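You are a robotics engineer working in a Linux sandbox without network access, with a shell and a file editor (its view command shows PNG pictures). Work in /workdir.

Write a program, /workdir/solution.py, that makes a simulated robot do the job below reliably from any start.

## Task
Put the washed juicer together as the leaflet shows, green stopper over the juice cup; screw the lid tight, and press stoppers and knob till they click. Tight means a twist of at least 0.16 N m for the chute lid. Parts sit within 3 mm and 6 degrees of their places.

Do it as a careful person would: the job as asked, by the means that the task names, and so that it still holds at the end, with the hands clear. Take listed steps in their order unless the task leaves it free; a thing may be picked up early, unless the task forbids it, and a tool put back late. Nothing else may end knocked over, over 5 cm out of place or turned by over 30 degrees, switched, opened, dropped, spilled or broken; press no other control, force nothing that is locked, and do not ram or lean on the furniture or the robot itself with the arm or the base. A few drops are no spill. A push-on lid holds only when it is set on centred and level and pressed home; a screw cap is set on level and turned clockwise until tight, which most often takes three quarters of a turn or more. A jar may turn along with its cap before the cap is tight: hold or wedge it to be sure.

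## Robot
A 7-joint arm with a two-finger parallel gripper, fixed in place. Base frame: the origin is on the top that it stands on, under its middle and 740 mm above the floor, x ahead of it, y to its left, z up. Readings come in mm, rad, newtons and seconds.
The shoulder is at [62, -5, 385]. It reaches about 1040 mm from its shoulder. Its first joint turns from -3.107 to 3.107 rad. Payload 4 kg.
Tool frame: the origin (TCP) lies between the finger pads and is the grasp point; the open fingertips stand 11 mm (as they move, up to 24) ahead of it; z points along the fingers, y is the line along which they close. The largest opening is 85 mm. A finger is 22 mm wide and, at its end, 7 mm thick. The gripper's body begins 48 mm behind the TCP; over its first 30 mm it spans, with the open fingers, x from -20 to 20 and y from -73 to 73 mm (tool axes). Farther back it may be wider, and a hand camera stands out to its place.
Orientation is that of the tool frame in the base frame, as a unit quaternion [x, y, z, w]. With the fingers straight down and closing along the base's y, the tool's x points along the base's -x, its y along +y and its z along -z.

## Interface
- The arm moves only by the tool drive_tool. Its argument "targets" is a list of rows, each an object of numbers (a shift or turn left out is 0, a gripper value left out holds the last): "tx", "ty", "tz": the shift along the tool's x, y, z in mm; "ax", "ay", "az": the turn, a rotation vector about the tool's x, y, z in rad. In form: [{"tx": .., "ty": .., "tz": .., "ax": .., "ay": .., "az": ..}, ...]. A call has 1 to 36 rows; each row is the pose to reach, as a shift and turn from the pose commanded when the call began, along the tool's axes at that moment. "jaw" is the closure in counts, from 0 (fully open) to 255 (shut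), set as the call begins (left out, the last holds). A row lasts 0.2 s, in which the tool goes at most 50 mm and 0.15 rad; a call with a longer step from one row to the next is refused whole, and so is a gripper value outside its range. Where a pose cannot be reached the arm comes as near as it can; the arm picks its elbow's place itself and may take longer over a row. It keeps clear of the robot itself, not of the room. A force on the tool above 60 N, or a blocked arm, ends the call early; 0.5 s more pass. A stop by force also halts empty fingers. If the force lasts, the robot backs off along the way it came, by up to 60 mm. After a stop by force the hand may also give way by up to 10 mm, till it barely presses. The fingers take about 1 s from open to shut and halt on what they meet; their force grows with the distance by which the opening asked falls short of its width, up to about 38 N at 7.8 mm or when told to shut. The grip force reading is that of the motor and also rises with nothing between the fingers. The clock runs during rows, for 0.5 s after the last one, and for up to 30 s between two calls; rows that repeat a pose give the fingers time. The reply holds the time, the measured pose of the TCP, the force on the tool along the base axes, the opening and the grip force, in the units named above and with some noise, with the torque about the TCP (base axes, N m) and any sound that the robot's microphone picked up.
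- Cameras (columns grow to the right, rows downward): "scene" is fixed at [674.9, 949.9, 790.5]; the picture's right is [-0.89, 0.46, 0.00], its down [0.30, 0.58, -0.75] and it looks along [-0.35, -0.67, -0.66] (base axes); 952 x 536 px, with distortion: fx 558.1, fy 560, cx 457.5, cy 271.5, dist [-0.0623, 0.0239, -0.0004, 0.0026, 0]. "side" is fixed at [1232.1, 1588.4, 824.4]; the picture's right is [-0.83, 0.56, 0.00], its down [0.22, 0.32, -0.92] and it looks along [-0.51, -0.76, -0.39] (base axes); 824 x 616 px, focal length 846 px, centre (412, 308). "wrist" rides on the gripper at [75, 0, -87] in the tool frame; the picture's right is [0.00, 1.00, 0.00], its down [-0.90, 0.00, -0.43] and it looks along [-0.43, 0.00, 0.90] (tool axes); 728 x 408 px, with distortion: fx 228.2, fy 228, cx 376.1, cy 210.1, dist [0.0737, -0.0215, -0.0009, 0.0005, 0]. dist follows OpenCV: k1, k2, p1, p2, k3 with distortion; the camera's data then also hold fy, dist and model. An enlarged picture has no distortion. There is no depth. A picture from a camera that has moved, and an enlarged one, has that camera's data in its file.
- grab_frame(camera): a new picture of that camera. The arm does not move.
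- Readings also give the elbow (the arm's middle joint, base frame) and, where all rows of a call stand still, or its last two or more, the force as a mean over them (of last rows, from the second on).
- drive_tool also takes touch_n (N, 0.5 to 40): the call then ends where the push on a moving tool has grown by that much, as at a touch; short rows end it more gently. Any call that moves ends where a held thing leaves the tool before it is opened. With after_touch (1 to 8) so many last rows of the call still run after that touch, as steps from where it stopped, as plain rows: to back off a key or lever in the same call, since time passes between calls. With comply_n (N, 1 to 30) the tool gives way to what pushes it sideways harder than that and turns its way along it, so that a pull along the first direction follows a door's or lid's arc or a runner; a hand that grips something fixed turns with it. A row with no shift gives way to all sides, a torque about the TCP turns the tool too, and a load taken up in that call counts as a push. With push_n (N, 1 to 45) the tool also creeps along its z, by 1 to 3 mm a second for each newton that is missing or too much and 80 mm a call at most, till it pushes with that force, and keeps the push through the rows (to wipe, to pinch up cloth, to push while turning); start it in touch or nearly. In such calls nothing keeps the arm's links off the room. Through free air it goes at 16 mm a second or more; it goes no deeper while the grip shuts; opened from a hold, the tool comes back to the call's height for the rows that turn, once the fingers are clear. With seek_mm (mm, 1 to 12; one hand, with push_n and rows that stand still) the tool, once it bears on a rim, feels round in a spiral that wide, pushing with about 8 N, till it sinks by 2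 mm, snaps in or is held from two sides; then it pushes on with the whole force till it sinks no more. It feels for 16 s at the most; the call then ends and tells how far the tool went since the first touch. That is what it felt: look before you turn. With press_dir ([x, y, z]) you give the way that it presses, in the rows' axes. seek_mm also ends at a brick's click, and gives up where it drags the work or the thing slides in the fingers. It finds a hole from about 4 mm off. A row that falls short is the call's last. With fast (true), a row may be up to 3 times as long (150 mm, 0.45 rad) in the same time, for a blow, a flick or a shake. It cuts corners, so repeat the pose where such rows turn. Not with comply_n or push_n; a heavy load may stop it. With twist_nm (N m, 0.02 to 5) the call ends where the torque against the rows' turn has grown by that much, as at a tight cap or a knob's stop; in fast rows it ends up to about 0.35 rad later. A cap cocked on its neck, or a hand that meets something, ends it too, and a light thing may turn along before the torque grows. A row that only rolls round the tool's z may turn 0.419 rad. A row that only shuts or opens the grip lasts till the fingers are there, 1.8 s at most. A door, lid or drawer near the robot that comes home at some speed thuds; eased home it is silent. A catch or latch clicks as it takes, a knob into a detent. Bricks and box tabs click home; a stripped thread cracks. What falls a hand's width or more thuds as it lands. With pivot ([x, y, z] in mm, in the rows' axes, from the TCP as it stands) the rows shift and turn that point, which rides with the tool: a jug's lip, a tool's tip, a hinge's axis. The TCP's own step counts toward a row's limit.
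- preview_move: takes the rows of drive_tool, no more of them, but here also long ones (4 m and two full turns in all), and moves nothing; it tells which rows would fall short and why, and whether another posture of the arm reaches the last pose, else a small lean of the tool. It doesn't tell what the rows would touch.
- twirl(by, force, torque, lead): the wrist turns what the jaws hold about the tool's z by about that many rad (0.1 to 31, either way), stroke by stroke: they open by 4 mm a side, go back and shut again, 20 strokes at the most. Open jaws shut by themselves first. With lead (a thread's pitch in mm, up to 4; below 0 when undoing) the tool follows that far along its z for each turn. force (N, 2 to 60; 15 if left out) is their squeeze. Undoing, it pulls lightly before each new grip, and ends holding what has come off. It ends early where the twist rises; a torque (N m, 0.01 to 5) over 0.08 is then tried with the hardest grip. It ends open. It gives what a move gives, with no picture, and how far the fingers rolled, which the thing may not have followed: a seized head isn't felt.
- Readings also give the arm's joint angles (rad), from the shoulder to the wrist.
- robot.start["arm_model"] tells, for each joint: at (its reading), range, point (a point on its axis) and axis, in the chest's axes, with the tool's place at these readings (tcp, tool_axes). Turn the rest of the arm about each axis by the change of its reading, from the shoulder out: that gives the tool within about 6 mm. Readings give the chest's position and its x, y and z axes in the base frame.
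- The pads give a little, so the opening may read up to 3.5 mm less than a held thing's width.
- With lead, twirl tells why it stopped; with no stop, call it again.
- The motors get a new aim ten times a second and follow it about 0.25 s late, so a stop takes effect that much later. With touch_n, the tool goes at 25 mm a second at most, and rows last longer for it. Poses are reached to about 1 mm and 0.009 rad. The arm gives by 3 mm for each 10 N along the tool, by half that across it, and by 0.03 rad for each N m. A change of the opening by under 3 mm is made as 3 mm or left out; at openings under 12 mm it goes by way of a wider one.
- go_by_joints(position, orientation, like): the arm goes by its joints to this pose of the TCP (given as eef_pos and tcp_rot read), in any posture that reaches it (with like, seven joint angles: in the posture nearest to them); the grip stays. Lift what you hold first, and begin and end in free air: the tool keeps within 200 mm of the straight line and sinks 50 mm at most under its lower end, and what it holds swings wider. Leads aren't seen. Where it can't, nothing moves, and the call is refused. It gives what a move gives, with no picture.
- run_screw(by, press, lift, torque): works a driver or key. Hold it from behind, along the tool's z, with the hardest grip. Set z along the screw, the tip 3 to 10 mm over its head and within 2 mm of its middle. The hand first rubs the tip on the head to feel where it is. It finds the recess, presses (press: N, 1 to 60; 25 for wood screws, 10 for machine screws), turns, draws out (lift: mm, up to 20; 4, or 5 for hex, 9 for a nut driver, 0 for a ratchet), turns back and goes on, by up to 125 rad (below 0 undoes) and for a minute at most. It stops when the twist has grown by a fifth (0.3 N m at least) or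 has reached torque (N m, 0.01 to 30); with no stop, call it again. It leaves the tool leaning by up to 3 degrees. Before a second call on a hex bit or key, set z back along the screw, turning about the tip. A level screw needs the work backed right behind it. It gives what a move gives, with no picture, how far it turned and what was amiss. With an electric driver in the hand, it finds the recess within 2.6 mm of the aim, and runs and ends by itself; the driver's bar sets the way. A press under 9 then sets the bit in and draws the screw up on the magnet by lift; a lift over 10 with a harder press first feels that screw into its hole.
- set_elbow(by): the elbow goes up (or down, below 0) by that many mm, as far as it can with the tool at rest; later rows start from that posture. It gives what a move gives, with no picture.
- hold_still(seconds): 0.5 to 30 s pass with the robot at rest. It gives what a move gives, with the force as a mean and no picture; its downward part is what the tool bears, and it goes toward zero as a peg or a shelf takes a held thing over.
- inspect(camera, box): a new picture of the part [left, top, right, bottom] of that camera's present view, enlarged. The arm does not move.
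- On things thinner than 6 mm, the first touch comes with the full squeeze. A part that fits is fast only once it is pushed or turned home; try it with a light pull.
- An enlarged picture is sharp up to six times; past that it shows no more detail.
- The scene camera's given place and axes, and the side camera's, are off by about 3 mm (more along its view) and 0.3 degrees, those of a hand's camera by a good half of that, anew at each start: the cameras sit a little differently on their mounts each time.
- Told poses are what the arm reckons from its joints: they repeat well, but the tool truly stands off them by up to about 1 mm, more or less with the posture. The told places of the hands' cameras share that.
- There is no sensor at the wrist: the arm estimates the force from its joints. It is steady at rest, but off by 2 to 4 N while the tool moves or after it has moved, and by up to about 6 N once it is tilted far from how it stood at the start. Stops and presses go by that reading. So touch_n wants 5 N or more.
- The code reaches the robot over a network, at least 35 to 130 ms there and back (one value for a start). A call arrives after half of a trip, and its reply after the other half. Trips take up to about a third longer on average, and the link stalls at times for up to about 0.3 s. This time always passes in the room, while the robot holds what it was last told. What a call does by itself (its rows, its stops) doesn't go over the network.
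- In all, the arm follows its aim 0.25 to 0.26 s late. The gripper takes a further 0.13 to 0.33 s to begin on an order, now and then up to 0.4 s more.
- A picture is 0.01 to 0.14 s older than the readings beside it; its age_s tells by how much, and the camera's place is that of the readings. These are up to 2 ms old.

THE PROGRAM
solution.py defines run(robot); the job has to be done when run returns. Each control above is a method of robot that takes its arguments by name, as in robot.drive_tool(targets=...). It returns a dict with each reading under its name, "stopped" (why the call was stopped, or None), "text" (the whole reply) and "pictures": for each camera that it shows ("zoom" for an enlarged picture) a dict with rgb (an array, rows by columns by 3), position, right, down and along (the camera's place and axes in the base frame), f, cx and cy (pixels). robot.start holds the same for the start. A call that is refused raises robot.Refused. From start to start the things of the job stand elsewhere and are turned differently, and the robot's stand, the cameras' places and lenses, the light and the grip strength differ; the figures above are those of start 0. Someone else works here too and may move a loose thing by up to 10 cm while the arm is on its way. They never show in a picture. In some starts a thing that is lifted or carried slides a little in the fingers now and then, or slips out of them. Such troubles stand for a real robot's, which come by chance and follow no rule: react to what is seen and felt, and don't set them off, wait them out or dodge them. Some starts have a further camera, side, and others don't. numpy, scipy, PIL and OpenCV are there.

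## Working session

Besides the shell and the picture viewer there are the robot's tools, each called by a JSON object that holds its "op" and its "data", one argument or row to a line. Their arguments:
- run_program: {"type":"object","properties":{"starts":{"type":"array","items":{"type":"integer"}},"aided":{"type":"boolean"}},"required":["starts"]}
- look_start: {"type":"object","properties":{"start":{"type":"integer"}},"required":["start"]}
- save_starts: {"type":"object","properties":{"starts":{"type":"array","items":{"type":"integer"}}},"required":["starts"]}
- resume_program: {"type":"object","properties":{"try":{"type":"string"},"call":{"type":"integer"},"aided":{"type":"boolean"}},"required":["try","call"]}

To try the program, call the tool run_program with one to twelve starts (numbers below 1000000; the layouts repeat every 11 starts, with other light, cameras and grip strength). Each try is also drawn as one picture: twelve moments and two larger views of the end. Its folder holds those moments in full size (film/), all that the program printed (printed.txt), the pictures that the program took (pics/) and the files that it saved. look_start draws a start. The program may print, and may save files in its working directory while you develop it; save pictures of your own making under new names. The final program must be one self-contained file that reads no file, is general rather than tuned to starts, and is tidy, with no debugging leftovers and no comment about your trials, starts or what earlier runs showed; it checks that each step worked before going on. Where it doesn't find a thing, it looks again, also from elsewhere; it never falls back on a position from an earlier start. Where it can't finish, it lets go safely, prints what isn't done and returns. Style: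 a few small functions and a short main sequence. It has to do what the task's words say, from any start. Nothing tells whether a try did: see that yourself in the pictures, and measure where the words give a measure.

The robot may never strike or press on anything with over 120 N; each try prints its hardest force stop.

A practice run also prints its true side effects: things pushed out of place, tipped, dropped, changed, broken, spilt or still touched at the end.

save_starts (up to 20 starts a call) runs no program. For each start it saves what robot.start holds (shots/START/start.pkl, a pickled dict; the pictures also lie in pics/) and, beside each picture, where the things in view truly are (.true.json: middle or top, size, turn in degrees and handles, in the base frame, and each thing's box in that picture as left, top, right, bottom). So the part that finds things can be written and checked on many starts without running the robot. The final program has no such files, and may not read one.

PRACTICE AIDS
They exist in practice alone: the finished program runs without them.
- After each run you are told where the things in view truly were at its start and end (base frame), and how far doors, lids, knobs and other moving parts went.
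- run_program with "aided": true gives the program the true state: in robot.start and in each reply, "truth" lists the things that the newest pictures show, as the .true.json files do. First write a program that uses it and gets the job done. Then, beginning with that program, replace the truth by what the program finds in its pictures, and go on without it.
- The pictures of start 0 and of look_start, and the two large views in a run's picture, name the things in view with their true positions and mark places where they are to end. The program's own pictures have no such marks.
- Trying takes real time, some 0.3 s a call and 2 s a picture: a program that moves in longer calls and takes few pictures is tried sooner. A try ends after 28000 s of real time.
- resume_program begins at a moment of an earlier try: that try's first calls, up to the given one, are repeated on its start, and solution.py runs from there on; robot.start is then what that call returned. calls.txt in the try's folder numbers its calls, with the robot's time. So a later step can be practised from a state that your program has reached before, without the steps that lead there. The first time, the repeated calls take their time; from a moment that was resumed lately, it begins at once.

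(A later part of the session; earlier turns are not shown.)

```bash
cd /workdir && wc -l src/*.py && cat src/80_handle.py
```

```text
   87 src/10_geometry.py
  205 src/20_shapes.py
  153 src/30_vision.py
  231 src/40_arm.py
  207 src/50_world.py
  184 src/60_fit.py
  191 src/70_look.py
  167 src/75_grasp.py
  186 src/80_handle.py
  105 src/85_finish.py
   57 src/90_main.py
 1773 total

# ---------------------------------------------------------------- picking up and putting down

def check_surroundings(arm, table, centre):
    """Looks round a place for loose parts that are not where they were, and finds them again."""
    nearby = {name: thing for name, thing in table.loose().items() if length(thing.middle - centre) < 230}
    view = arm.picture(centre + 200 * np.array([X, Y, -X, -Y]))
    doubtful = [name for name, thing in nearby.items() if missing(thing, view, table.others(name))]
    closer = {name: (arm.picture(ball(nearby[name], 15)), table.others(name)) for name in doubtful}
    gone = [name for name, (view, others) in closer.items() if missing(nudged(nearby[name], [view], others, span=4), view, others)]
    log('doubtful', doubtful, gone)  #dev
    if gone:
        look_again(arm, table, gone)
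        raise Trouble("the " + " and the ".join(gone) + " had moved")


def last_look(arm, table, name, views):
    """Measures a part once more from where the hand is, and makes sure that it has stayed put."""
    thing, others = table.things[name], table.others(name)
    view = arm.picture(ball(thing, 15))
    shifted = nudged(thing, [view], others, span=16)
    here, there = (agreement(each, [view], others)[0] for each in (thing, shifted))
    log('before', name, round(here, 2), round(there, 2), shifted.middle - thing.middle, thing.middle, axis_of(thing.frame))  #dev
    if missing(thing, view, others) or (length(shifted.middle - thing.middle) > 4 and there > 1.3 * here):
        table.things[name] = shifted
        raise Trouble("it has moved")
    table.things[name] = table.grounded(settle(thing, views + [view], others, 1.5))
    return table.things[name]


def reach_round(arm, table, name, move, views):
    """Brings the open fingers round a part."""
    if not move.grip:
        raise Trouble("I can't get the fingers round it")
    grasp = table.things[name].frame @ move.hold
    travel(arm, table, grasp @ shift(-Z * BACK_OFF), move.grip.opened, [grasp, within_reach(shift(Z * 160) @ grasp)])
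    check_surroundings(arm, table, place_of(grasp))
    grasp = last_look(arm, table, name, views).frame @ move.hold
    arm.home_in(grasp @ shift(-Z * BACK_OFF))
    arm.glide(grasp, touch_n=9)
    if arm.stopped:
        raise Trouble("the fingers met something")
    arm.home_in(grasp)


def pick_up(arm, table, name, move, views):
    """Closes on a part and notes how it sits in the fingers. Returns a picture of that."""
    def centred(thing):
        return Thing(thing.shape, shift(arm.tool[:3, 1] * (inverse(move.hold) - inverse(arm.tool) @ thing.frame)[1, 3]) @ thing.frame)

    reach_round(arm, table, name, move, views)
    arm.set_jaw(move.grip.width - move.grip.squeeze)
    if arm.grip_force < 3 or not max(1.2, move.grip.width - 5.5) < arm.opening < move.grip.width + 3:
        raise Trouble(f"the fingers closed to {arm.opening} mm")
    thing = centred(table.things.pop(name))
    arm.load = Thing(thing.shape, inverse(arm.tool) @ thing.frame)  #dev
    view = arm.picture(ball(thing, 15))
    seen = refine(thing, [view], table.others(name), (0, 0, 0, 1.5, 1.5, 0.5), reach=1.5)
    log('held', name, 'correction', (seen.middle - thing.middle) @ arm.tool[:3, :3])  #dev
    arm.load, arm.load_name, arm.origin = Thing(thing.shape, inverse(arm.tool) @ centred(seen).frame), name, thing.frame
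    draw_out(arm, table)
    return view


def draw_out(arm, table):
    """Brings the part in the fingers out from under the plate of the robot's stand, if it reaches under it."""
    ways = np.outer(np.arange(0, 60, 4), unit(arm.carried.middle * [1, 1, 0]))
    way = ways[np.argmax(table.room_distance(arm.carried.corners + ways[:, None]).min(1) > 4)]
    if way.any():
        arm.origin = shift(way) @ arm.origin
        arm.follow(shift([0 * Z, 6 * Z, 6 * Z + way]) @ arm.tool)


def edge_profiles(view, load, points):
    """How much of an edge a picture shows above and below points of the load, in steps of 0.1 mm."""
    placed = carry(view.tool @ load.frame, points)
    pixels = view.project(placed[:, None] + np.outer(np.arange(-120, 121) / 10, view.camera[:3, 1]))
    slopes = np.sum(np.gradient(sample(view.smooth, pixels), axis=1) ** 2, -1) * view.holds(pixels)
    slopes /= slopes + 9 * np.median(np.append(slopes[slopes > 0], 1))
    return slopes - ndimage.uniform_filter1d(slopes, 25)


def has_slid(arm, first_view):
    """Whether the edges of the part in the fingers have shifted since a first picture was taken."""
    view = arm.picture(ball(arm.carried, 15))
    keep('load', name=arm.robot.watch, load=arm.load.frame, first=dump(first_view), now=dump(view), error=arm.camera_error, gains=arm.gains, truth=arm.robot.true)  #dev
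    points, normals, weights = first_view.outline(Thing(arm.load.shape, first_view.tool @ arm.load.frame), [])
    before, after = (edge_profiles(each, arm.load, points) for each in (first_view, view))
    weights = weights * normals[:, 1] ** 2
    matches = np.array([np.sum(weights @ (before[:, 100:-100] * after[:, start:start + 41])) for start in range(201)])
    log('slid?', (np.argmax(matches) - 100) / 10, round(matches[92:109].max() / np.r_[matches[:88], matches[113:]].max(), 2))  #dev
    return weights.sum() > 5 and matches[87:114].max() < 0.75 * np.r_[matches[:85], matches[116:]].max()


def turn_drum(table, towards):
    """The drum has some play in its collar. Notes that one of its sockets is now turned towards this place."""
    x, y, _ = carry(inverse(table.things["drum"].frame), towards)
    table.things["drum"] = Thing(DRUM, table.things["drum"].frame @ about(Z, np.arctan(y / x)))
    log('drum turned', round(57.3 * np.arctan(y / x), 1))  #dev


def aim(arm, table, name, target):
    """How far a thing, or the drum's socket under a target, lies to the side of its known place, seen from where the hand is."""
    known, view, others = table.things[name], arm.picture(ball(target, 20)), table.others(name) + [arm.carried] * bool(arm.load)
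    if name == "drum" and length((target.middle - known.middle)[:2]) > DRUM.radius:
        known = min((Thing(detail, known.frame) for detail in DRUM.details), key=lambda each: length(each.middle - target.middle))
        turn_drum(table, nudged(known, [view], others, (known.frame[:3, 0] / 4, known.frame[:3, 1]), 10).middle)
    seen = refine(Thing(known.shape, table.things[name].frame), [view], others, (0, 0, 0, 1.5, 1.5, 0.5), reach=2)
    log('aim', name, seen.middle - known.middle)  #dev
    return shift((seen.middle - known.middle) * [1, 1, 0])


def entry_height(table, shape, goal):
    """How far above its goal a part that comes straight down first nears anything."""
    lifts = np.arange(0, 100, 2.0)
    gaps = table.clearance(shift(np.outer(lifts, Z)) @ goal, (shape.corners, np.zeros(len(shape.corners))))
    return lifts[gaps < 4].max(initial=0)


def lower(arm, part, seated):
    """Lowers the part in the fingers to its seat. Where it stops short it is tried again, also a little to each side."""
    end = shift(-Z * part.overshoot) @ seated
    for force, aside in zip([7] + [part.push] * 6, 1.2 * np.array([0 * X, 0 * X, 0 * X, X, -X, Y, -Y])):
        if aside.any():
            arm.home_in(shift(aside + Z * (arm.tool[2, 3] - end[2, 3] + 3)) @ end)
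        arm.glide(shift(aside) @ end, step=4, touch_n=force)
        log('down off', place_of(arm.tool) - place_of(seated))  #dev
        if arm.tool[2, 3] < seated[2, 3] + 3.5:
            return
    if arm.tool[2, 3] > seated[2, 3] + 7.5:
        raise Trouble("it does not go in")


def put_down(arm, table, goal, support=None, first_view=None):
    """Carries the part in the fingers over its goal, sees that it is still held as it was, and lowers it. Returns where it went."""
    shape, seated = arm.load.shape, goal @ inverse(arm.load.frame)
    entry = entry_height(table, shape, goal)
    arm.follow(np.array([arm.tool, shift(Z * 50) @ arm.tool]))
    travel(arm, table, shift(Z * (entry + 25)) @ seated, onward=[seated, seated @ shift(-Z * BACK_OFF)])
    if support:
        seated = aim(arm, table, support, Thing(shape, goal)) @ seated
    if first_view and has_slid(arm, first_view):
        raise Trouble("it slid in the fingers")
    arm.home_in(shift(Z * (entry + 3)) @ seated)
    lower(arm, PARTS[arm.load_name], seated)
    return Thing(shape, seated @ arm.load.frame)


def let_go(arm, table):
    """Opens the fingers and backs off."""
    if arm.load:
        table.things[arm.load_name], arm.load = arm.carried, None
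    if arm.grip_force > 3:
        arm.set_jaw(arm.opening + RELEASE)
    arm.glide(within_reach(arm.tool @ shift(-Z * BACK_OFF)))


def move_part(arm, table, name, move, views, wary=False):
    first_view = pick_up(arm, table, name, move, views)
    placed = put_down(arm, table, move.goal, move.final and PARTS[name].on, move.final and wary and first_view)
    let_go(arm, table)
    if move.final:
        table.things[name] = placed


def make_room(arm, table, name):
    """Takes the nearest loose neighbour of a part to a free spot."""
    above = table.things[name].middle + Z * 50
    gaps = {other: length(thing.corners - above).min() for other, thing in table.loose().items() if other != name}
    for other in sorted((other for other in gaps if gaps[other] < 150), key=gaps.get):
        views = study(arm, table, other)
        for rest in resting_places(table, other):
            move = best_move(table, other, table.things[other].frame, rest)
            if move.grip:
                move.final = False
                return move_part(arm, table, other, move, views)
    raise Trouble("I can't get the fingers round it")


def advance(arm, table, name, views, wary):
    """Takes a part one move nearer to its place, or first makes room for the hand."""
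    move = plan(table, name, table.things[name].frame, resting_places(table, name))
    if move.grip:
        move_part(arm, table, name, move, views, wary)
    else:
        make_room(arm, table, name)
```

```bash
cd /workdir && cat src/85_finish.py src/90_main.py
```

```text
# ---------------------------------------------------------------- checking, pressing and screwing

LID_TRAVEL = 3.8  # how far the lid sinks from resting on the drum to tight


def goal_of(table, name):
    return table.things[PARTS[name].on].frame @ shift(PARTS[name].at)


def near_goal(table, name):
    return length(table.things[name].middle - carry(goal_of(table, name), SHAPES[name].middle)) < 12


def seating(table, name, views):
    """How far above its place a part sits, or None if the pictures do not show it there. One that is there is noted as level."""
    if not near_goal(table, name):
        return None
    if PARTS[name].finish == "bridge":
        turn_drum(table, table.things[name].middle)
    thing, goal, others = table.things[name], goal_of(table, name), table.others(name)
    spin = about(Z, turn_of(inverse(goal) @ thing.frame)[2] * (not thing.shape.round))
    guesses = [Thing(thing.shape, goal @ shift(Z * rise) @ spin) for rise in (0, -LID_TRAVEL, 4)]
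    fits = [refine(guess, views, others, (0.05, 0.05, 0.05, 3, 3, 3), reach=2.5) for guess in guesses]
    scores = [agreement(each, views, others, 0.7)[0] for each in fits + [thing]]
    off = inverse(goal) @ fits[np.argmax(np.multiply(scores[:3], (1.1, 1, 1)))].frame
    log('measured', name, np.array(scores), place_of(off), turn_of(off) * 57.3, 'tilt', round(angle_between(axis_of(off), Z) * 57.3, 1))  #dev
    x, y, z = carry(off, Z * thing.shape.height) - Z * thing.shape.height
    if max(scores[:3]) < 0.8 * scores[3] or np.hypot(x, y) > 4 or not -7 < z < 3 or angle_between(axis_of(off), Z) > 0.09:
        return None
    height = -LID_TRAVEL * (PARTS[name].finish == "screw" and z < -LID_TRAVEL / 2)
    table.things[name] = settle(Thing(thing.shape, goal @ shift((x, y, height)) @ spin), views, others, 1.5)
    return z


def press_down(arm, table, name, tools, costs, opening, limit):
    """Presses on a part from the easiest of these tool poses till it clicks.

    The arm gives under the load, so short steps keep the hand over its mark, and rock it till both fingers bear alike."""
    tool = tools[np.argmin(costs + awkwardness(table, shift(Z * 5) @ tools, opening, opening, name) + table.effort(tools, arm.joints)[1].min(0))]
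    travel(arm, table, shift(Z * 30) @ tool, opening, [tool])
    arm.set_jaw(opening)
    tool = aim(arm, table, name, table.things[name]) @ tool
    arm.home_in(shift(Z * 3) @ tool)
    clicks, pushed = arm.clicks, np.zeros(3)
    for _ in range(16):
        step = (place_of(tool) - place_of(arm.tool)) * [1.5, 1.5, 0] - Z * np.clip((limit - arm.force[2]) / 3, 0, 2.5)
        rock = np.clip(0.033 * arm.torque @ tool[:3, 0], -0.012, 0.012) * (arm.force[2] > 10)
        arm.drive(np.array([shift(step) @ arm.tool @ about(X, rock)] * 3))
        pushed += step
        if arm.clicks > clicks or arm.force[2] > limit - 3 or arm.stopped or arm.tool[2, 3] < tool[2, 3] - 9:
            break
    log('pressed', name, arm.clicks - clicks, arm.force, place_of(arm.tool) - place_of(tool))  #dev
    arm.glide(shift(-pushed) @ arm.tool, step=8)
    arm.glide(shift(Z * 45) @ arm.tool)


def press_knob(arm, table, name):
    """Presses the knob home with the shut fingers."""
    top = carry(table.things[name].frame, Z * KNOB.height)
    azimuth, lean, roll = combinations(full_turn(8), [0, 0.15, 0.3], full_turn(12))
    tools = shift(top) @ about(Z, azimuth) @ about(Y, np.pi + lean) @ about(Z, roll + azimuth) @ shift(-Z * tip_reach(0))
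    press_down(arm, table, name, tools, 10 * lean, 0, 42)


def press_stopper(arm, table, name):
    """Presses a stopper with one open finger while the other bears on the drum's rim, as the loose drum would tip otherwise.

    The pads curl inwards under load, so the finger's inner edge is set outside the stopper's axis; how far varies from try to try."""
    drum, rim, outside = table.things["drum"].frame, np.array([50.4, 0, DRUM.height + 0.7]), (4.5, 3.5, 5.5)[len(table.mishaps) % 3]
    top = carry(inverse(drum) @ table.things[name].frame, Z * (SHAPES[name].height + 1))
    apart = np.arccos((top[:2] @ top[:2] + rim[0] ** 2 - (FULLY_OPEN - outside + 2) ** 2) / (2 * length(top[:2]) * rim[0]))
    tools = []
    for side in (apart, -apart):
        across = unit(carry(about(Z, np.arctan2(top[1], top[0]) + side), rim) - top)
        down = unit(across * across[2] - Z)
        tool = shift(top + across * (FULLY_OPEN / 2 - outside) - down * tip_reach(FULLY_OPEN))
        tool[:3, :3] = np.c_[np.cross(across, down), across, down]
        tools += [drum @ tool, drum @ tool @ about(Z, np.pi)]
    press_down(arm, table, name, np.array(tools), 0, FULLY_OPEN, 54)


def screw_tight(arm, table, name, views):
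    """Turns the lid by its chute till the twist rises, and sees that it has gone down its thread."""
    frame = table.things[name].frame
    reach_round(arm, table, name, best_move(table, name, frame, frame), views)
    arm.call("twirl", by=12, force=25, torque=0.25, lead=4)
    tight = "torque asked for" in (arm.stopped or "")
    let_go(arm, table)
    table.things[name] = Thing(LID, goal_of(table, name) @ shift(-Z * LID_TRAVEL))
    height = seating(table, name, study(arm, table, name))
    if not tight or height is None or height > -LID_TRAVEL / 2:
        raise Trouble("it is not tight yet")


def finish(arm, table, name, views):
    """Makes a part that sits in its place fast, if it is one that has to be."""
    how = PARTS[name].finish
    if how == "screw":
        screw_tight(arm, table, name, views)
    elif how and not arm.clicks:
        (press_knob if how == "press" else press_stopper)(arm, table, name)
        if not arm.clicks:
            raise Trouble("it has not clicked")


# ---------------------------------------------------------------- the job

def face_robot(table, name):
    """The seal is the same both ways up: the end that is easier to reach counts as its top."""
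    thing = table.things[name]
    if name == "seal" and axis_of(thing.frame) @ (2 * Z + unit((SHOULDER - thing.middle) * [1, 1, 0])) < 0:
        table.things[name] = Thing(thing.shape, thing.frame @ pose(X * np.pi, Z * thing.shape.height))


def recover(arm, table):
    """Takes what is still in the fingers back to where it came from, lowers it till it bears, and lets go."""
    with suppress(Trouble, arm.robot.Refused):
        if arm.load:
            put_down(arm, table, arm.origin)
    with suppress(Trouble, arm.robot.Refused):
        if arm.load:
            arm.glide(shift(-Z * (arm.carried.corners[:, 2].min() + 4)) @ arm.tool, step=4, touch_n=7)
    with suppress(Trouble, arm.robot.Refused):
        let_go(arm, table)


def fit_part(arm, table, name):
    """Looks at a part and moves it until it is seen in its place, then makes it fast."""
    arm.clicks, table.mishaps = 0, []
    arm.robot.watch = name  #dev
    for attempt in range(12):
        try:
            if attempt == 7 and name in table.things:
                look_again(arm, table, [name])
            views = study(arm, table, name)
            face_robot(table, name)
            if seating(table, name, views) is not None:
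                finish(arm, table, name, views)
                table.fitted.append(name)
                return
            advance(arm, table, name, views, wary=attempt < 5)
        except (Trouble, arm.robot.Refused) as trouble:
            print(f"{name}: {trouble}")
            log(f"TROUBLE {name}: {trouble}")  #dev
            table.mishaps.append(table.heading)
            recover(arm, table)
    raise Trouble(f"the {name} does not go into its place")


def run(robot):
    arm, to_do = Arm(robot), list(PARTS)
    try:
        table = look_over_table(arm)
        while to_do:
            fit_part(arm, table, to_do[0])
            to_do.pop(0)
        print("The juicer is put together.")
    except (Trouble, robot.Refused) as trouble:
        print(f"Stopped, because {trouble}. Not done: {', '.join(to_do)}.")
    arm.stand_clear()
```

```bash
cd /workdir && cat src/70_look.py
```

```text
# ---------------------------------------------------------------- looking

FOUND = 0.38


def ball(thing, spare):
    """Points round a thing that a picture of it should hold."""
    return (thing.corners[::5, None] + spare * np.vstack([np.eye(3), -np.eye(3)])).reshape(-1, 3)


def survey(arm, table, stations):
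    """Overlapping pictures across the mat, taken at these places along it."""
    views, (along, across, _) = [], table.mat[:3, :3].T
    stations = sorted(stations, reverse=bool(carry(inverse(table.mat), place_of(arm.tool))[0] > np.mean(stations)))
    for index, x in enumerate(stations):
        travel(arm, table, viewpoint(arm, table, carry(table.mat, np.array([x, -10, 30])), 480, Z + across * 0.2 * (-1) ** index, across))
        views.append(arm.picture(carry(table.mat, np.transpose(combinations([x], [-table.half[1] - 70, table.half[1] + 60], [0, 80])))))
    return views


def whole_length(table, count):
    return np.linspace(-1, 1, count) * (table.half[0] + 60)


def balance_colours(arm, table, views):
    x, y, z = combinations(*(np.linspace(-half, half, 40) for half in table.half), [MAT_TOP])
    pixels = [view.project(carry(table.mat, np.c_[x, y, z])) for view in views]
    arm.gains = MAT_COLOUR / np.percentile(np.vstack([sample(view.rgb, at)[view.holds(at)] for view, at in zip(views, pixels)]), 60, 0)


def trace_mat(table, views):
    """Fits the mat's sides to where its blue ends in close pictures."""
    equations, steps = [], np.arange(-30, 30) + 0.5
    for outward in (X, -X, Y, -Y):
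        reach, side = abs(outward[:2]) @ table.half, np.cross(Z, outward)
        along = np.linspace(-1, 1, 60) * (abs(side[:2]) @ table.half)
        points = carry(table.mat, Z * MAT_TOP + along[:, None, None] * side + (reach + steps[:, None]) * outward)
        for view in views:
            pixels = view.project(points)
            blue = (sample(view.tones, pixels) @ [-1, 1, 0] > 0.07) & (sample(view.rgb, pixels).min(-1) < 250)
            good = view.holds(pixels).all(1) & blue[:, 0] & (np.diff(blue).sum(1) == 1)
            if carry(inverse(table.mat), place_of(view.camera)) @ outward < reach:
                equations += [(*outward[:2], -at, *abs(outward[:2]), count - 30) for at, count in zip(along[good], blue[good].sum(1))]
    equations = np.vstack([equations, 0.1 * np.eye(5, 6)])
    change = least_squares(lambda change: equations[:, :5] @ change - equations[:, 5], np.zeros(5), loss="soft_l1", f_scale=0.5).x
    table.mat, table.half = table.mat @ pose(Z * change[2], (*change[:2], 0)), table.half + change[3:]


def calibrate(arm, table, views):
    """Finds the errors of the arm and of its camera from the finger pads, and from the motor base with the hand turned several ways."""
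    base, pad_views = table.things["base"], []
    along, across, _ = base.frame[:3, :3].T
    for side, wide in ((along / 2, across), (0, along), (-along / 2, across), (-across / 2, along)):
        travel(arm, table, viewpoint(arm, table, base.middle, 330, Z + side, wide))
        views = views + [arm.picture(base.corners)]
        pad_views.append(arm.picture(carry(arm.tool, 1.2 * np.vstack(PADS.ends))))
    table.things["base"] = fit_errors(arm, settle(base, views, []), views, pad_views)


def locate(table, names, views, least=FOUND):
    """Puts those of the named things on the table that the pictures show, and returns the rest."""
    for name in names:
        score, thing = search(name, views, table)
        if score > least:
            table.things[name] = thing
    return [name for name in names if name not in table.things]


def look_for(arm, table, names, rounds):
    """Searches round by round of pictures until the named things are found.

    A fair match counts once the whole table is seen, and after mishaps a poor one too: a close look will test it."""
    views = []
    for stations in rounds:
        if names and len(stations):
            views += survey(arm, table, stations)
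            names = locate(table, names, views, FOUND - 0.03 * len(table.mishaps[:4]) if len(views) > 10 else SURE)


def look_again(arm, table, names):
    """Searches for things that are not where they were, near their old places first."""
    old = [carry(inverse(table.mat), table.things.pop(name).middle)[0] for name in names]
    stations = whole_length(table, 11)
    near = np.min(abs(stations[:, None] - old), 1) < 210
    look_for(arm, table, [name for name in SHAPES if name in names], [stations[near], stations[~near], whole_length(table, 8)])


def first_sight(arm):
    """The mat as the fixed camera shows it, if need be with the arm out of the way."""
    mat = find_mat(View(arm.robot.start["pictures"]["scene"]))
    if mat is None:
        arm.stand_clear()
        mat = find_mat(View(arm.robot.grab_frame(camera="scene")["pictures"]["scene"]))
    if mat is None:
        raise Trouble("I can't see the mat")
    return Table(*mat)


def look_over_table(arm):
    """Finds the mat, the motor base and all the parts."""
    table = first_sight(arm)
    views = survey(arm, table, whole_length(table, 10))
    balance_colours(arm, table, views)
    look_for(arm, table, locate(table, ["base"], views), [whole_length(table, 13)])
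    if "base" not in table.things:
        raise Trouble("I can't find the motor base")
    calibrate(arm, table, views)
    trace_mat(table, views)
    look_for(arm, table, locate(table, list(SHAPES)[1:], views), [whole_length(table, 13)])
    return table


def close_views(arm, table, name):
    """Pictures of a standing thing from two sides, or of a lying one from one side and from both ends."""
    thing = table.things[name]
    lies = abs(axis_of(thing.frame)[2]) < 0.7
    along = unit((axis_of(thing.frame) if lies else np.cross(Z, thing.middle - SHOULDER)) * [1, 1, 0])
    along *= np.sign(along @ (place_of(arm.tool) - thing.middle)) or 1
    across = np.cross(Z, along) * (np.sign(np.cross(Z, along) @ (SHOULDER - thing.middle)) or 1)
    views = []
    for side in (along, across, -along) if lies else (along, -along):
        travel(arm, table, viewpoint(arm, table, thing.middle, 215 + thing.shape.size, Z + 0.6 * side, name=name))
        views.append(arm.picture(ball(thing, 15)))
    return views


def missing(thing, view, others):
    """Whether a picture should show a thing and does not."""
    tallies = tally(view, thing, others, 2.5, np.zeros((1, 3)))[:, 0]
    whole = thing.shape.edges(carry(inverse(thing.frame), place_of(view.camera)))[2].sum()
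    return tallies[1] > 0.4 * whole and rating(tallies) < 0.22


def study(arm, table, name):
    """Measures a loose part from close by and returns the pictures. One that lies nowhere about may have fallen into its place."""
    if name not in table.things:
        look_for(arm, table, [name], [whole_length(table, 11), whole_length(table, 8)])
    table.things.setdefault(name, Thing(SHAPES[name], goal_of(table, name)))
    views, others = close_views(arm, table, name), table.others(name)
    thing = measure(table, name, views)
    if abs(axis_of(thing.frame) @ axis_of(table.things[name].frame)) < 0.8:
        table.things[name] = thing
        views = close_views(arm, table, name)
        thing = measure(table, name, views)
    log('study', name, agreement(thing, views, others), thing.middle, axis_of(thing.frame))  #dev
    in_the_way = [other for other, loose in table.loose().items() if other != name and overlap(thing, loose) > 4]
    if in_the_way or agreement(thing, views, others)[0] < 0.3 or any(missing(thing, view, others) for view in views):
        table.blanks.append(table.things[name])
        look_again(arm, table, [name] + in_the_way)
        raise Trouble("it is not where I last saw it")
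    table.things[name] = table.grounded(thing)
    return views


def measure(table, name, views):
    """A part's pose in close pictures. Where the match is doubtful, every other way that it could lie there is tried."""
    others = table.others(name)
    thing = polish(rivals(table.things[name], table), views, others)
    if agreement(thing, views, others)[0] < SURE and thing.shape.round and not near_goal(table, name):
        thing = polish([thing] + lying(thing.shape, views, table, thing.middle), views, others)
    return polish(rivals(thing, table), views, others)


def rivals(thing, table):
    """The thing and the poses that it is easily mistaken for."""
    shape, middle, axis = thing.shape, thing.middle, axis_of(thing.frame)
    hinge = unit(np.cross(Z, axis + 1e-6 * X))
    swung = lambda angle: shift(middle) @ about(hinge, angle) @ shift(-middle) @ thing.frame
    frames = [thing.frame, swung(np.pi), *(swung(angle) for angle in ((0.02,) if axis[2] > 0.9999 else (-0.25, 0.25)))]
    frames += [shift((*middle[:2], level)) for level in table.levels(middle, 10) if shape.round and 0.8 < abs(axis[2]) < 0.9999]
    return [Thing(shape, frame) for frame in frames]


def polish(guesses, views, others):
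    """Of the poses near these guesses the one that matches close pictures best. Standing counts as likelier than lying."""
    def mark(thing):
        upward = thing.frame[2, 2]
        return agreement(thing, views, others, 0.7)[0] * (1.1 if upward > 0.9999 else 0.9 if upward < -0.9 else 1)

    starts = [Thing(thing.shape, thing.frame @ shift(Z * along)) for thing in (nudged(guess, views, others) for guess in guesses)
              for along in ((0, -2.5, 2.5) if abs(thing.frame[2, 2]) < 0.7 else (0,))]
    return max((settle(start, views, others, 2) for start in starts), key=mark)


def nudged(thing, views, others, axes=(X, Y), span=6.4):
    """The thing shifted along two axes to where it matches the pictures best."""
    steps = np.arange(-span, span + 0.1, 0.8 if span < 7 else 1)
    offsets = np.transpose(combinations(steps, steps)) @ axes
    scores = agreement(thing, views, others, 1, offsets) - 0.003 * length(offsets)
    return Thing(thing.shape, shift(offsets[np.argmax(scores)]) @ thing.frame)
```

```bash
cd /workdir && cat src/60_fit.py src/75_grasp.py
```

```text
# ---------------------------------------------------------------- fitting shapes to pictures

MOUNT_SLACK = np.array([0.003, 0.003, 0.003, 2, 2, 3])  # how far the hand's camera may be turned and shifted on its mount
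JOINT_SLACK = 0.006  # and how far a joint's zero may be off at the worst
SURE = 0.55  # an agreement that leaves no doubt


def edge_offsets(view, pixels, normals, reach):
    """How far along its normal the likeliest edge lies from each pixel, and how clear it is (0 to 1)."""
    steps = np.arange(-np.ceil(2.5 * reach) - 2, np.ceil(2.5 * reach) + 3)
    profiles = sample(view.smooth, pixels[:, None] + steps[:, None] * normals[:, None])
    slopes = length(profiles[:, 2:] - profiles[:, :-2]) / 2
    before, here, after = slopes[:, :-2], slopes[:, 1:-1], slopes[:, 2:]
    clarity = np.where((here > before) & (here >= after), here ** 2 / (here ** 2 + 12), 0)
    best = np.arange(len(pixels)), np.argmax(clarity * np.sqrt(here) * np.exp(-0.5 * (steps[2:-2] / reach) ** 2), 1)
    between = 0.5 * (before - after)[best] / np.minimum((before - 2 * here + after)[best], -1e-6)
    return steps[2:-2][best[1]] + np.clip(between, -0.5, 0.5), clarity[best]


def edge_equations(view, thing, others, pivot, reach):
    """Weighted equations for the turn and shift of a thing about a pivot, and of the camera, that bring its edges onto the picture's."""
    points, normals, weights = view.outline(thing, others)
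    points = carry(thing.frame, points)
    pixels, scale = view.project(points), view.scale(thing.middle)
    reach = max(reach * scale, 1.0)
    offsets, clarity = edge_offsets(view, pixels, normals, reach)
    weights = np.sqrt(view.holds(pixels, 2 + reach) * weights * clarity / (1 + (2 * offsets / reach) ** 2)) / (1.5 + 0.7 * scale)
    seen = carry(inverse(view.camera), points)
    pull = view.f / seen[:, 2:] * np.c_[normals, -np.sum(normals * seen[:, :2], 1) / seen[:, 2]]
    own_pull = pull @ (inverse(view.camera) @ pivot)[:3, :3]
    return np.c_[np.cross(carry(inverse(pivot), points), own_pull), own_pull, -np.cross(seen, pull), -pull, offsets] * weights[:, None]


def improved(change, slack, rates, offsets):
    """A change after one more least-squares step. Its slack tells how large each of its values may well be."""
    rates = rates * slack
    return change + slack * np.linalg.solve(rates.T @ rates + np.eye(len(change)), rates.T @ offsets - change / np.add(slack, 1e-12))


def refine(thing, views, others, slack, reach=3.0):
    """The thing with its edges drawn onto those of the pictures.

    Slack tells how far the thing may turn about and shift along the base's axes; reach, how far off its edges may be."""
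    change, pivot, views = np.zeros(6), shift(thing.middle), showing(views, thing) or views[:1]
    first = inverse(pivot) @ thing.frame
    for step in np.geomspace(reach, 0.5, 9):
        equations = np.vstack([edge_equations(view, thing, others, thing.frame @ inverse(first), step) for view in views])
        change = improved(change, slack, equations[:, :6], equations[:, 12])
        thing = Thing(thing.shape, pivot @ pose(change[:3], change[3:]) @ first)
    return thing


def fit_errors(arm, base, views, pad_views):
    """Fits the camera's seat on its mount and the joints' zeros to pictures of the motor base and of the pads. Returns the base."""
    change, first, slack = np.zeros(19), base.frame, np.r_[0, 0, 0.1, 5, 5, 0, MOUNT_SLACK, np.full(7, JOINT_SLACK)]
    for step in np.geomspace(6, 0.5, 14):
        rows = [(edge_equations(view, base, [], base.frame, step), joint_rates(view.joints, CAMERA)) for view in showing(views, base)]
        rows += [(edge_equations(view, Thing(PADS, view.tool), [], first, step) * (np.arange(13) >= 6), np.zeros((7, 6))) for view in pad_views]
        equations = np.vstack([np.c_[each[:, :12], each[:, 6:12] @ rates.T, each[:, 12]] for each, rates in rows])
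        change = improved(change, slack, equations[:, :19], equations[:, 19])
        base = Thing(BASE, first @ pose(change[:3], change[3:6]))
        arm.camera_error, arm.joint_errors = pose(change[6:9], change[9:12]), change[12:]
        slack[12:] = JOINT_SLACK if step > 2 else np.clip(np.std(arm.joint_errors), 0.0005, JOINT_SLACK)
        for view in views + pad_views:
            view.correct()
    return base


def showing(views, thing):
    return [view for view in views if view.holds(view.project(thing.middle), -0.5 * thing.shape.size * view.scale(thing.middle))]


def tally(view, thing, others, tolerance, offsets, free=None):
    """For each shift of a thing: how much of its edges a picture shows, how much it could show, and the same for its colours."""
    most = 2000 if len(offsets) == 1 else 60
    points, normals, weights = view.outline(thing, others)
    skip = len(points) // most + 1
    x, y, held = view.project_shifted(carry(thing.frame, points[::skip]), offsets, free)
    direction = np.float32(np.round(np.arctan2(normals[::skip, 1], normals[::skip, 0]) / np.pi * 8) % 8)
    misses = lookup(view.edge_distances, x, y + direction * len(view.rgb)) / np.float32(1 + tolerance * view.scale(thing.middle))
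    edges = [(held * np.maximum(0, 1 - misses ** 2)) @ weights[::skip] * skip, held @ weights[::skip] * skip]
    points, colours = thing.shape.patches(carry(inverse(thing.frame), place_of(view.camera)))
    skip = 3 * len(points) // most + 1
    points, colours = carry(thing.frame, points[::skip]), colours[::skip]
    x, y, held = view.project_shifted(points, offsets, free)
    weights = skip * view.shows(points, others) * [1 + 5 * np.hypot(*COLOURS[colour][0][:2]) for colour in colours]
    return np.array(edges + [(held * likeness(lookup(view.tones, x, y), colours)) @ weights, held @ weights])


def rating(tallies):
    """A mark from 0 to 1 for the edges and colours that are borne out; little evidence counts against them."""
    return tallies[0] / (tallies[1] + 10) * np.sqrt(tallies[2] / (tallies[3] + 3))


def agreement(thing, views, others, tolerance=1.5, offsets=np.zeros((1, 3))):
    """How well the pictures bear out a thing when it is shifted by each offset."""
    return rating(sum((tally(view, thing, others, tolerance, offsets) for view in showing(views, thing)), np.zeros((4, len(offsets)))))


def peaks(heat, places, radius, count):
    heat = (heat * (heat == ndimage.maximum_filter(heat, int(radius / 2) + 3))).ravel()
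    best = np.argsort(-heat)[:count]
    return places.reshape(-1, 3)[best[heat[best] > 0.5 * heat.max()]]


def upright_spots(shape, views, others, places, vacant):
    """The places where the pictures look most like the shape standing."""
    tallies = np.zeros((4, *vacant.shape))
    for view in views:
        inside, below = vacant & view.holds(view.project(places + shape.middle), 0), np.r_[place_of(view.camera)[:2], MAT_TOP]
        tallies[:, inside] += tally(view, Thing(shape.core, shift(below)), [], 3, places[inside] - below, view.unexplained(others))
    return peaks(rating(tallies), places, shape.radius, 5)


def coloured_spots(shape, views, others, places, vacant):
    """The places where the pictures show the shape's colour, and edges that cross, which nothing else explains."""
    heat, cover = np.zeros((2, *vacant.shape))
    for view in views:
        free, pixels = view.unexplained(others), view.project(places + Z * min(shape.height / 2, shape.radius))
        window = (int(2 * shape.size * view.f / view.camera[2, 3]) + 1,) * 2
        edges = [cv2.blur(free * (part == 0), window) for part in np.split(view.edge_distances, 8)]
        crossing = np.sqrt(np.maximum(np.max(np.minimum(edges[:4], edges[4:]), 0), 0))
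        heat += view.holds(pixels) * sample(crossing * cv2.blur(free * likeness(view.tones, [shape.colour]), window), pixels)
        cover += view.holds(pixels)
    return peaks(ndimage.gaussian_filter(heat / (cover + 0.5), shape.size / 12) * vacant, places, shape.size, 4)


def turned(core, shape, views):
    """A shape on its core, turned so that the details on its sides match the pictures best, and the same the other way round."""
    frames = core.frame @ about(Z, full_turn(150))
    best = max(frames, key=lambda frame: sum(agreement(Thing(detail, frame), views, [core], 4)[0] for detail in shape.details))
    return [Thing(shape, best), Thing(shape, best @ about(Z, np.pi))]


def lying(shape, views, table, spot):
    """The leaning and lying poses near a spot that match the pictures best, roughly."""
    step, levels = 2 + shape.radius / 20, table.levels(spot, shape.size + 15)
    span = step * np.arange(-np.ceil(4 + shape.size / 12), np.ceil(4 + shape.size / 12) + 1)
    offsets = np.transpose(combinations(span, span, levels - levels[0]))
    azimuth, tilt = combinations(full_turn(24), [0.3, 0.6, 0.9, 1.2, np.pi / 2, 1.85, 2.1])
    found = []
    for turn in [*(about(Z, azimuth) @ about(Y, tilt)), about(Y, np.pi)]:
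        frame = shift(np.r_[(spot - carry(turn, shape.middle))[:2], levels[0] - carry(turn, shape.corners)[:, 2].min()]) @ turn
        scores = agreement(Thing(shape, frame), views, [], step, offsets)
        found.append((scores.max(), Thing(shape, shift(offsets[np.argmax(scores)]) @ frame)))
    return [thing for _, thing in sorted(found, key=lambda entry: -entry[0])[:6]]


def settle(thing, views, others, reach=3.0):
    """A loose thing refined; one that stands stays level on its ground."""
    if axis_of(thing.frame)[2] > 0.9999:
        return refine(thing, views, others, (0, 0, 0.1, 5, 5, 0), reach=reach)
    thing = refine(thing, views, others, (0.2, 0.2, 0.2, 5, 5, 2), reach=reach)
    return Thing(thing.shape, thing.frame @ about(Z, np.arctan2(-thing.frame[2, 1], -thing.frame[2, 0]) * thing.shape.round))


def overlap(thing, other):
    """How deep a thing reaches into another."""
    return -np.min(other.distance(carry(thing.frame, thing.shape.skin[0])))


def best_of(guesses, views, table, others):
    """Of the poses near these guesses the one that matches best and has room to be there, with its mark."""
    things = [thing for thing in (settle(guess, views, others) for guess in guesses) if table.has_room(thing.middle)
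              and all(overlap(thing, other) < 2 and length(thing.middle - other.middle) > 0.8 * other.shape.radius for other in others)]
    marked = [(agreement(thing, views, others)[0] * table.credit(thing), thing) for thing in things]
    return max(marked + [(0, None)], key=lambda entry: entry[0])


def search(name, views, table):
    """How well a thing matches the pictures at best, and in which pose. Standing counts as likelier than lying."""
    shape, others = SHAPES[name], table.others(name)
    ground = table.vacant_ground(others)
    best = standing = best_of([Thing(shape.core, shift(spot)) for spot in upright_spots(shape, views, others, *ground)], views, table, others)
    if not shape.round:
        return best_of(turned(best[1], shape, views) if best[1] else [], views, table, others)
    for spot in coloured_spots(shape, views, others, *ground) if best[0] < SURE and shape is not STAND else ():
        score, thing = best_of(lying(shape, views, table, spot), views, table, others)
        best = (score, thing) if score > max(best[0], 1.1 * standing[0]) else best
        if best[0] > SURE:
            break
    return best


# ---------------------------------------------------------------- the parts, and how to hold them

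GAP = 7  # between each open finger and the part
RELEASE, PADS_GIVE, BACK_OFF = 11, 3, 60


@dataclass(frozen=True)
class Grip:
    """The fingers close to this width on a line from low to high, given as (radius, height).

    At radius 0 they span the part. Otherwise they pinch its wall, or its two ends, coming from the high end."""
    width: float
    low: tuple
    high: tuple
    lean: float = np.pi  # how far the hand may lean against that line
    squeeze: float = 7.5

    @property
    def opened(self):
        return min(self.width + 2 * GAP, FULLY_OPEN)

    @property
    def released(self):
        return min(self.width + RELEASE - 1, FULLY_OPEN)


@dataclass
class Part:
    """Where a part goes, and on which thing. Of its grips the first is the usual one; the others serve when it has toppled."""
    on: str
    at: tuple
    grips: list
    finish: str = ""
    stands: bool = True
    overshoot: float = 4  # how far past its seat it is sent when it is lowered
    push: float = 10  # and how hard at the most


@dataclass
class Move:
    """A way to take a part: the tool's pose in the part's frame, and the part's frame at the end."""
    cost: float = np.inf
    grip: Grip = None
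    hold: np.ndarray = None
    goal: np.ndarray = None
    final: bool = True


CUP_GRIPS = [Grip(59, (0, 50), (0, 85), squeeze=6), Grip(57, (0, 2), (0, 50), squeeze=6)]
STOPPER_GRIPS = [Grip(18, (0, 14.5), (0, 25)), Grip(10, (0, 1.5), (0, 12.5)), Grip(27, (-3.5, 13.5), (3.5, 13.5), lean=0)]
STOPPER = dict(grips=STOPPER_GRIPS, finish="bridge", stands=False, overshoot=-1.5, push=7)
PARTS = {  # in the order of the leaflet
    "knob": Part("base", (122, 55, 9), [Grip(25.6, (0, 1), (0, 14)), Grip(18.9, (-8, 9.5), (8, 9.5), lean=0)], finish="press"),
    "brush": Part("base", (-122, 55, 8), [Grip(20, (0, 20), (0, 50))]),
    "juice cup": Part("base", (100, 0, 8), CUP_GRIPS),
    "pulp cup": Part("base", (-100, 0, 8), CUP_GRIPS),
    "sieve": Part("juice cup", (0, 0, 64.5), [Grip(59.6, (0, 20), (0, 30)), Grip(49, (0, 6), (0, 17), squeeze=9)]),
    "drum": Part("base", (0, 0, 115.7), [Grip(4.2, (49.7, 25), (49.7, 55), lean=0.45)]),
    "yellow stopper": Part("drum", (-81, 0, 22.5), **STOPPER),
    "green stopper": Part("drum", (81, 0, 22.5), **STOPPER),
    "seal": Part("base", (0, 0, 115.7), [Grip(23.4, (0, 1.5), (0, 18.5), squeeze=5), Grip(20, (-9, 10), (9, 10), lean=0, squeeze=5)]),
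    "wiper": Part("drum", (0, 0, 3), [Grip(8, (42.4, 53), (42.4, 65), lean=0.8), Grip(9.4, (42.8, 9), (42.8, 0), lean=0.8)]),
    "strainer": Part("drum", (0, 0, 3), [Grip(77.4, (0, 68), (0, 79)), Grip(76, (0, 2), (0, 68), squeeze=6)]),
    "auger": Part("base", (0, 0, 136), [Grip(17.8, (0, 53), (0, 70))]),
    "lid": Part("drum", (0, 0, 46.3), [Grip(40, (0, 87), (0, 112), lean=0, squeeze=40), Grip(40, (0, 87), (0, 112))], finish="screw"),
    "hopper": Part("lid", (0, 0, 85), [Grip(4.3, (27, 23.3), (45, 40.3), lean=0.45), Grip(47, (0, 0), (0, 16))]),
    "pusher": Part("hopper", (0, 0, -29), [Grip(40, (0, 57), (0, 91)), Grip(32, (0, 3), (0, 54))])}
AWKWARD = 18  # a move that costs more is worth looking for another


@cache
def holds(shape, grip):
    """Tool poses in a part's frame that close on it, each spun about the part's axis in 24 steps, and what speaks against each."""
    (low_radius, low), (radius, high) = grip.low, grip.high
    span = np.hypot(radius - low_radius, high - low)
    leans = [lean for lean in np.arange(-15, 16) * np.pi / 16 if abs(lean) <= grip.lean]
    downs = [-7, -3.5, -1, *np.linspace(0.2, 1, 5) * span]
    lean, down, depth, roll = combinations(leans, downs, [0, 1.5, 3, 5, 8, 12, 16], [0, np.pi] if radius else [0])
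    line = shift((0, radius, high)) @ about(X, -np.arctan2(radius - low_radius, high - low))
    tools = line @ shift(-np.outer(down, Z)) @ about(Y, np.pi + lean) @ about(Z, roll) @ shift(np.outer(depth - tip_reach(grip.width), Z))
    touched = carry(inverse(tools) @ line, -np.outer(np.arange(0.25, span, 0.5), Z)) - Z * tip_reach(grip.width)
    on_pad = (abs(touched[..., 0]) < 10.5) & (touched[..., 2] < -0.5) & (touched[..., 2] > -35)
    contact, bite = np.sum(on_pad, 1) / 2, np.max(-touched[..., 2] * on_pad, 1)
    own = [np.min(shape.distance(carry(tools @ shift(-Z * back), centres)) - radii, 1)
           for back, (centres, radii) in [(0, hand_spheres(grip.width))] + [(back, hand_spheres(grip.opened)) for back in (0, 10, 25, 45)]]
    good = (contact >= 6) & (bite > 2) & (own[0] > (-2.5 if radius else -1)) & (np.min(own[1:], 0) > 2)
    cost = 30 / np.maximum(contact, 1) + 6 / np.maximum(bite, 1) + abs(lean) * (4 if radius else 0.8) + 0.02 * depth
    return about(Z, full_turn(24)) @ tools[good, None], cost[good]


def slant(tools):
    """What speaks against a hand that does not point down, or has one finger above the other."""
    return np.where(tools[..., 2, 2] < 0.06, 0.8 * angle_between(axis_of(tools), -Z) ** 2 + 2 * abs(tools[..., 2, 1]), np.inf)


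def awkwardness(table, tools, width, opening, skip):
    """What speaks against tool poses at which the fingers close or open: the slant, the reach, and things in the way."""
    cost, back, gaps = slant(tools), tools @ shift(-Z * BACK_OFF), np.full(tools.shape[:-2], 12.0)
    poses = [(tools, width - PADS_GIVE), (tools, opening), (back, opening), (shift(Z * 60) @ back, opening), (shift(Z * 50) @ tools, width),
             (shift(Z * 20) @ tools, width), (tools @ shift(-Z * 15), opening), (tools @ shift(-Z * 35), opening)]
    for index, (each, jaw) in enumerate(poses):
        left = np.isfinite(cost) & (gaps > 0.3)
        if left.any():
            gaps[left] = np.minimum(gaps[left], table.clearance(each[left], hand_spheres(jaw), skip))
            cost[left] += table.effort(each[left])[1].min(0) / 2 if index in (0, 2, 4) else 0
    return np.where(gaps > 0.3, cost + 5 / (np.maximum(gaps, 0) + 0.7), np.inf)


def move_with(grip, table, name, start, goal):
    """The best move that takes a part from one frame to another in this grip. A round part may end turned about its axis."""
    (tools, cost), best = holds(SHAPES[name], grip), Move()
    turning = np.zeros((24, 24)) if SHAPES[name].round else np.where(np.eye(24), 0, np.inf)
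    at_least = cost + slant(start @ tools).min(1) + slant(goal @ tools).min(1) + 1
    for batch in np.array_split(np.argsort(at_least), len(cost) // 30 + 1):
        if at_least[batch[0]] >= best.cost:
            break
        placing = awkwardness(table, goal @ tools[batch], grip.width, grip.released, name)
        batch, placing = (each[np.isfinite(placing).any(1)] for each in (batch, placing))
        picking = awkwardness(table, start @ tools[batch], grip.width, grip.opened, name)
        total = cost[batch, None, None] + picking[:, :, None] + placing[:, None, :] + turning
        if total.min(initial=np.inf) < best.cost:
            index, first, last = np.unravel_index(np.argmin(total), total.shape)
            spins = tools[batch[index]]
            best = Move(total.min(), grip, spins[first], goal @ spins[last] @ inverse(spins[first]))
    return best


def best_move(table, name, start, goal):
    best = Move()
    for grip in PARTS[name].grips:
        if best.cost > AWKWARD:
            best = min(best, move_with(grip, table, name, start, goal), key=lambda move: move.cost)
    return best


def resting_places(table, name):
    """Frames for a part, standing and on its side, on free spots of the mat that are easy to reach."""
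    shape = SHAPES[name]
    x, y, z = combinations(*(np.arange(50 - half, half - 50, 15) for half in table.half), [MAT_TOP])
    spots = carry(table.mat, np.c_[x, y, z])
    homeward = unit((SHOULDER - spots) * [1, 1, 0])
    room = [thing.distance(spots + up * (Z + homeward)) for thing in table.others(name) for up in (5, 40, 80)]
    room = np.min(room + [box_distance(carry(inverse(table.things["base"].frame), spots)[:, :2], -TRAY_HALF, TRAY_HALF)], 0) - shape.radius
    marks = np.minimum(room, 70) - 0.2 * abs(length(spots[:, :2] - SHOULDER[:2]) - 480)
    tilts = about(Y, np.radians(np.arange(56, 121))) @ shift(-Z * shape.skin[0][:, 2].mean())
    depths = carry(tilts, shape.corners)[..., 2].min(1)
    on_side = shift(-Z * depths.max()) @ tilts[np.argmax(depths)]
    best = [np.argmax(np.where(side, marks, -np.inf)) for side in (x < 0, x >= 0)]
    headings = np.arctan2(homeward[best, 1], homeward[best, 0]) + np.array([[0.5], [-0.5], [0], [1]]) * np.pi
    return [*shift(spots[best])] * PARTS[name].stands + [*(shift(spots[best]) @ about(Z, headings) @ on_side).reshape(-1, 4, 4)]


def plan(table, name, start, rests):
    """The next move of a part: to its goal if that goes well, else to a rest where it can be taken anew. Its cost counts those after it."""
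    best, upright = best_move(table, name, start, goal_of(table, name)), [rest for rest in rests if rest[2, 2] > 0.99]
    log('plan', name, len(rests), round(best.cost, 1))  #dev
    for tried, rest in enumerate(rests):
        if best.cost < AWKWARD + 1.5 * tried:
            break
        move = best_move(table, name, start, rest)
        if move.cost + 3 < best.cost:
            onward = plan(table, name, rest, [] if rest[2, 2] > 0.99 else upright).cost
            move.cost, move.final = move.cost + min(onward, 60 + 20 * (axis_of(rest) @ axis_of(start) > 0.9) - 10 * rest[2, 2]), False
            log('plan via', len(rests), axis_of(rest), round(move.cost, 1))  #dev
            best = min(best, move, key=lambda move: move.cost)
    return best
```

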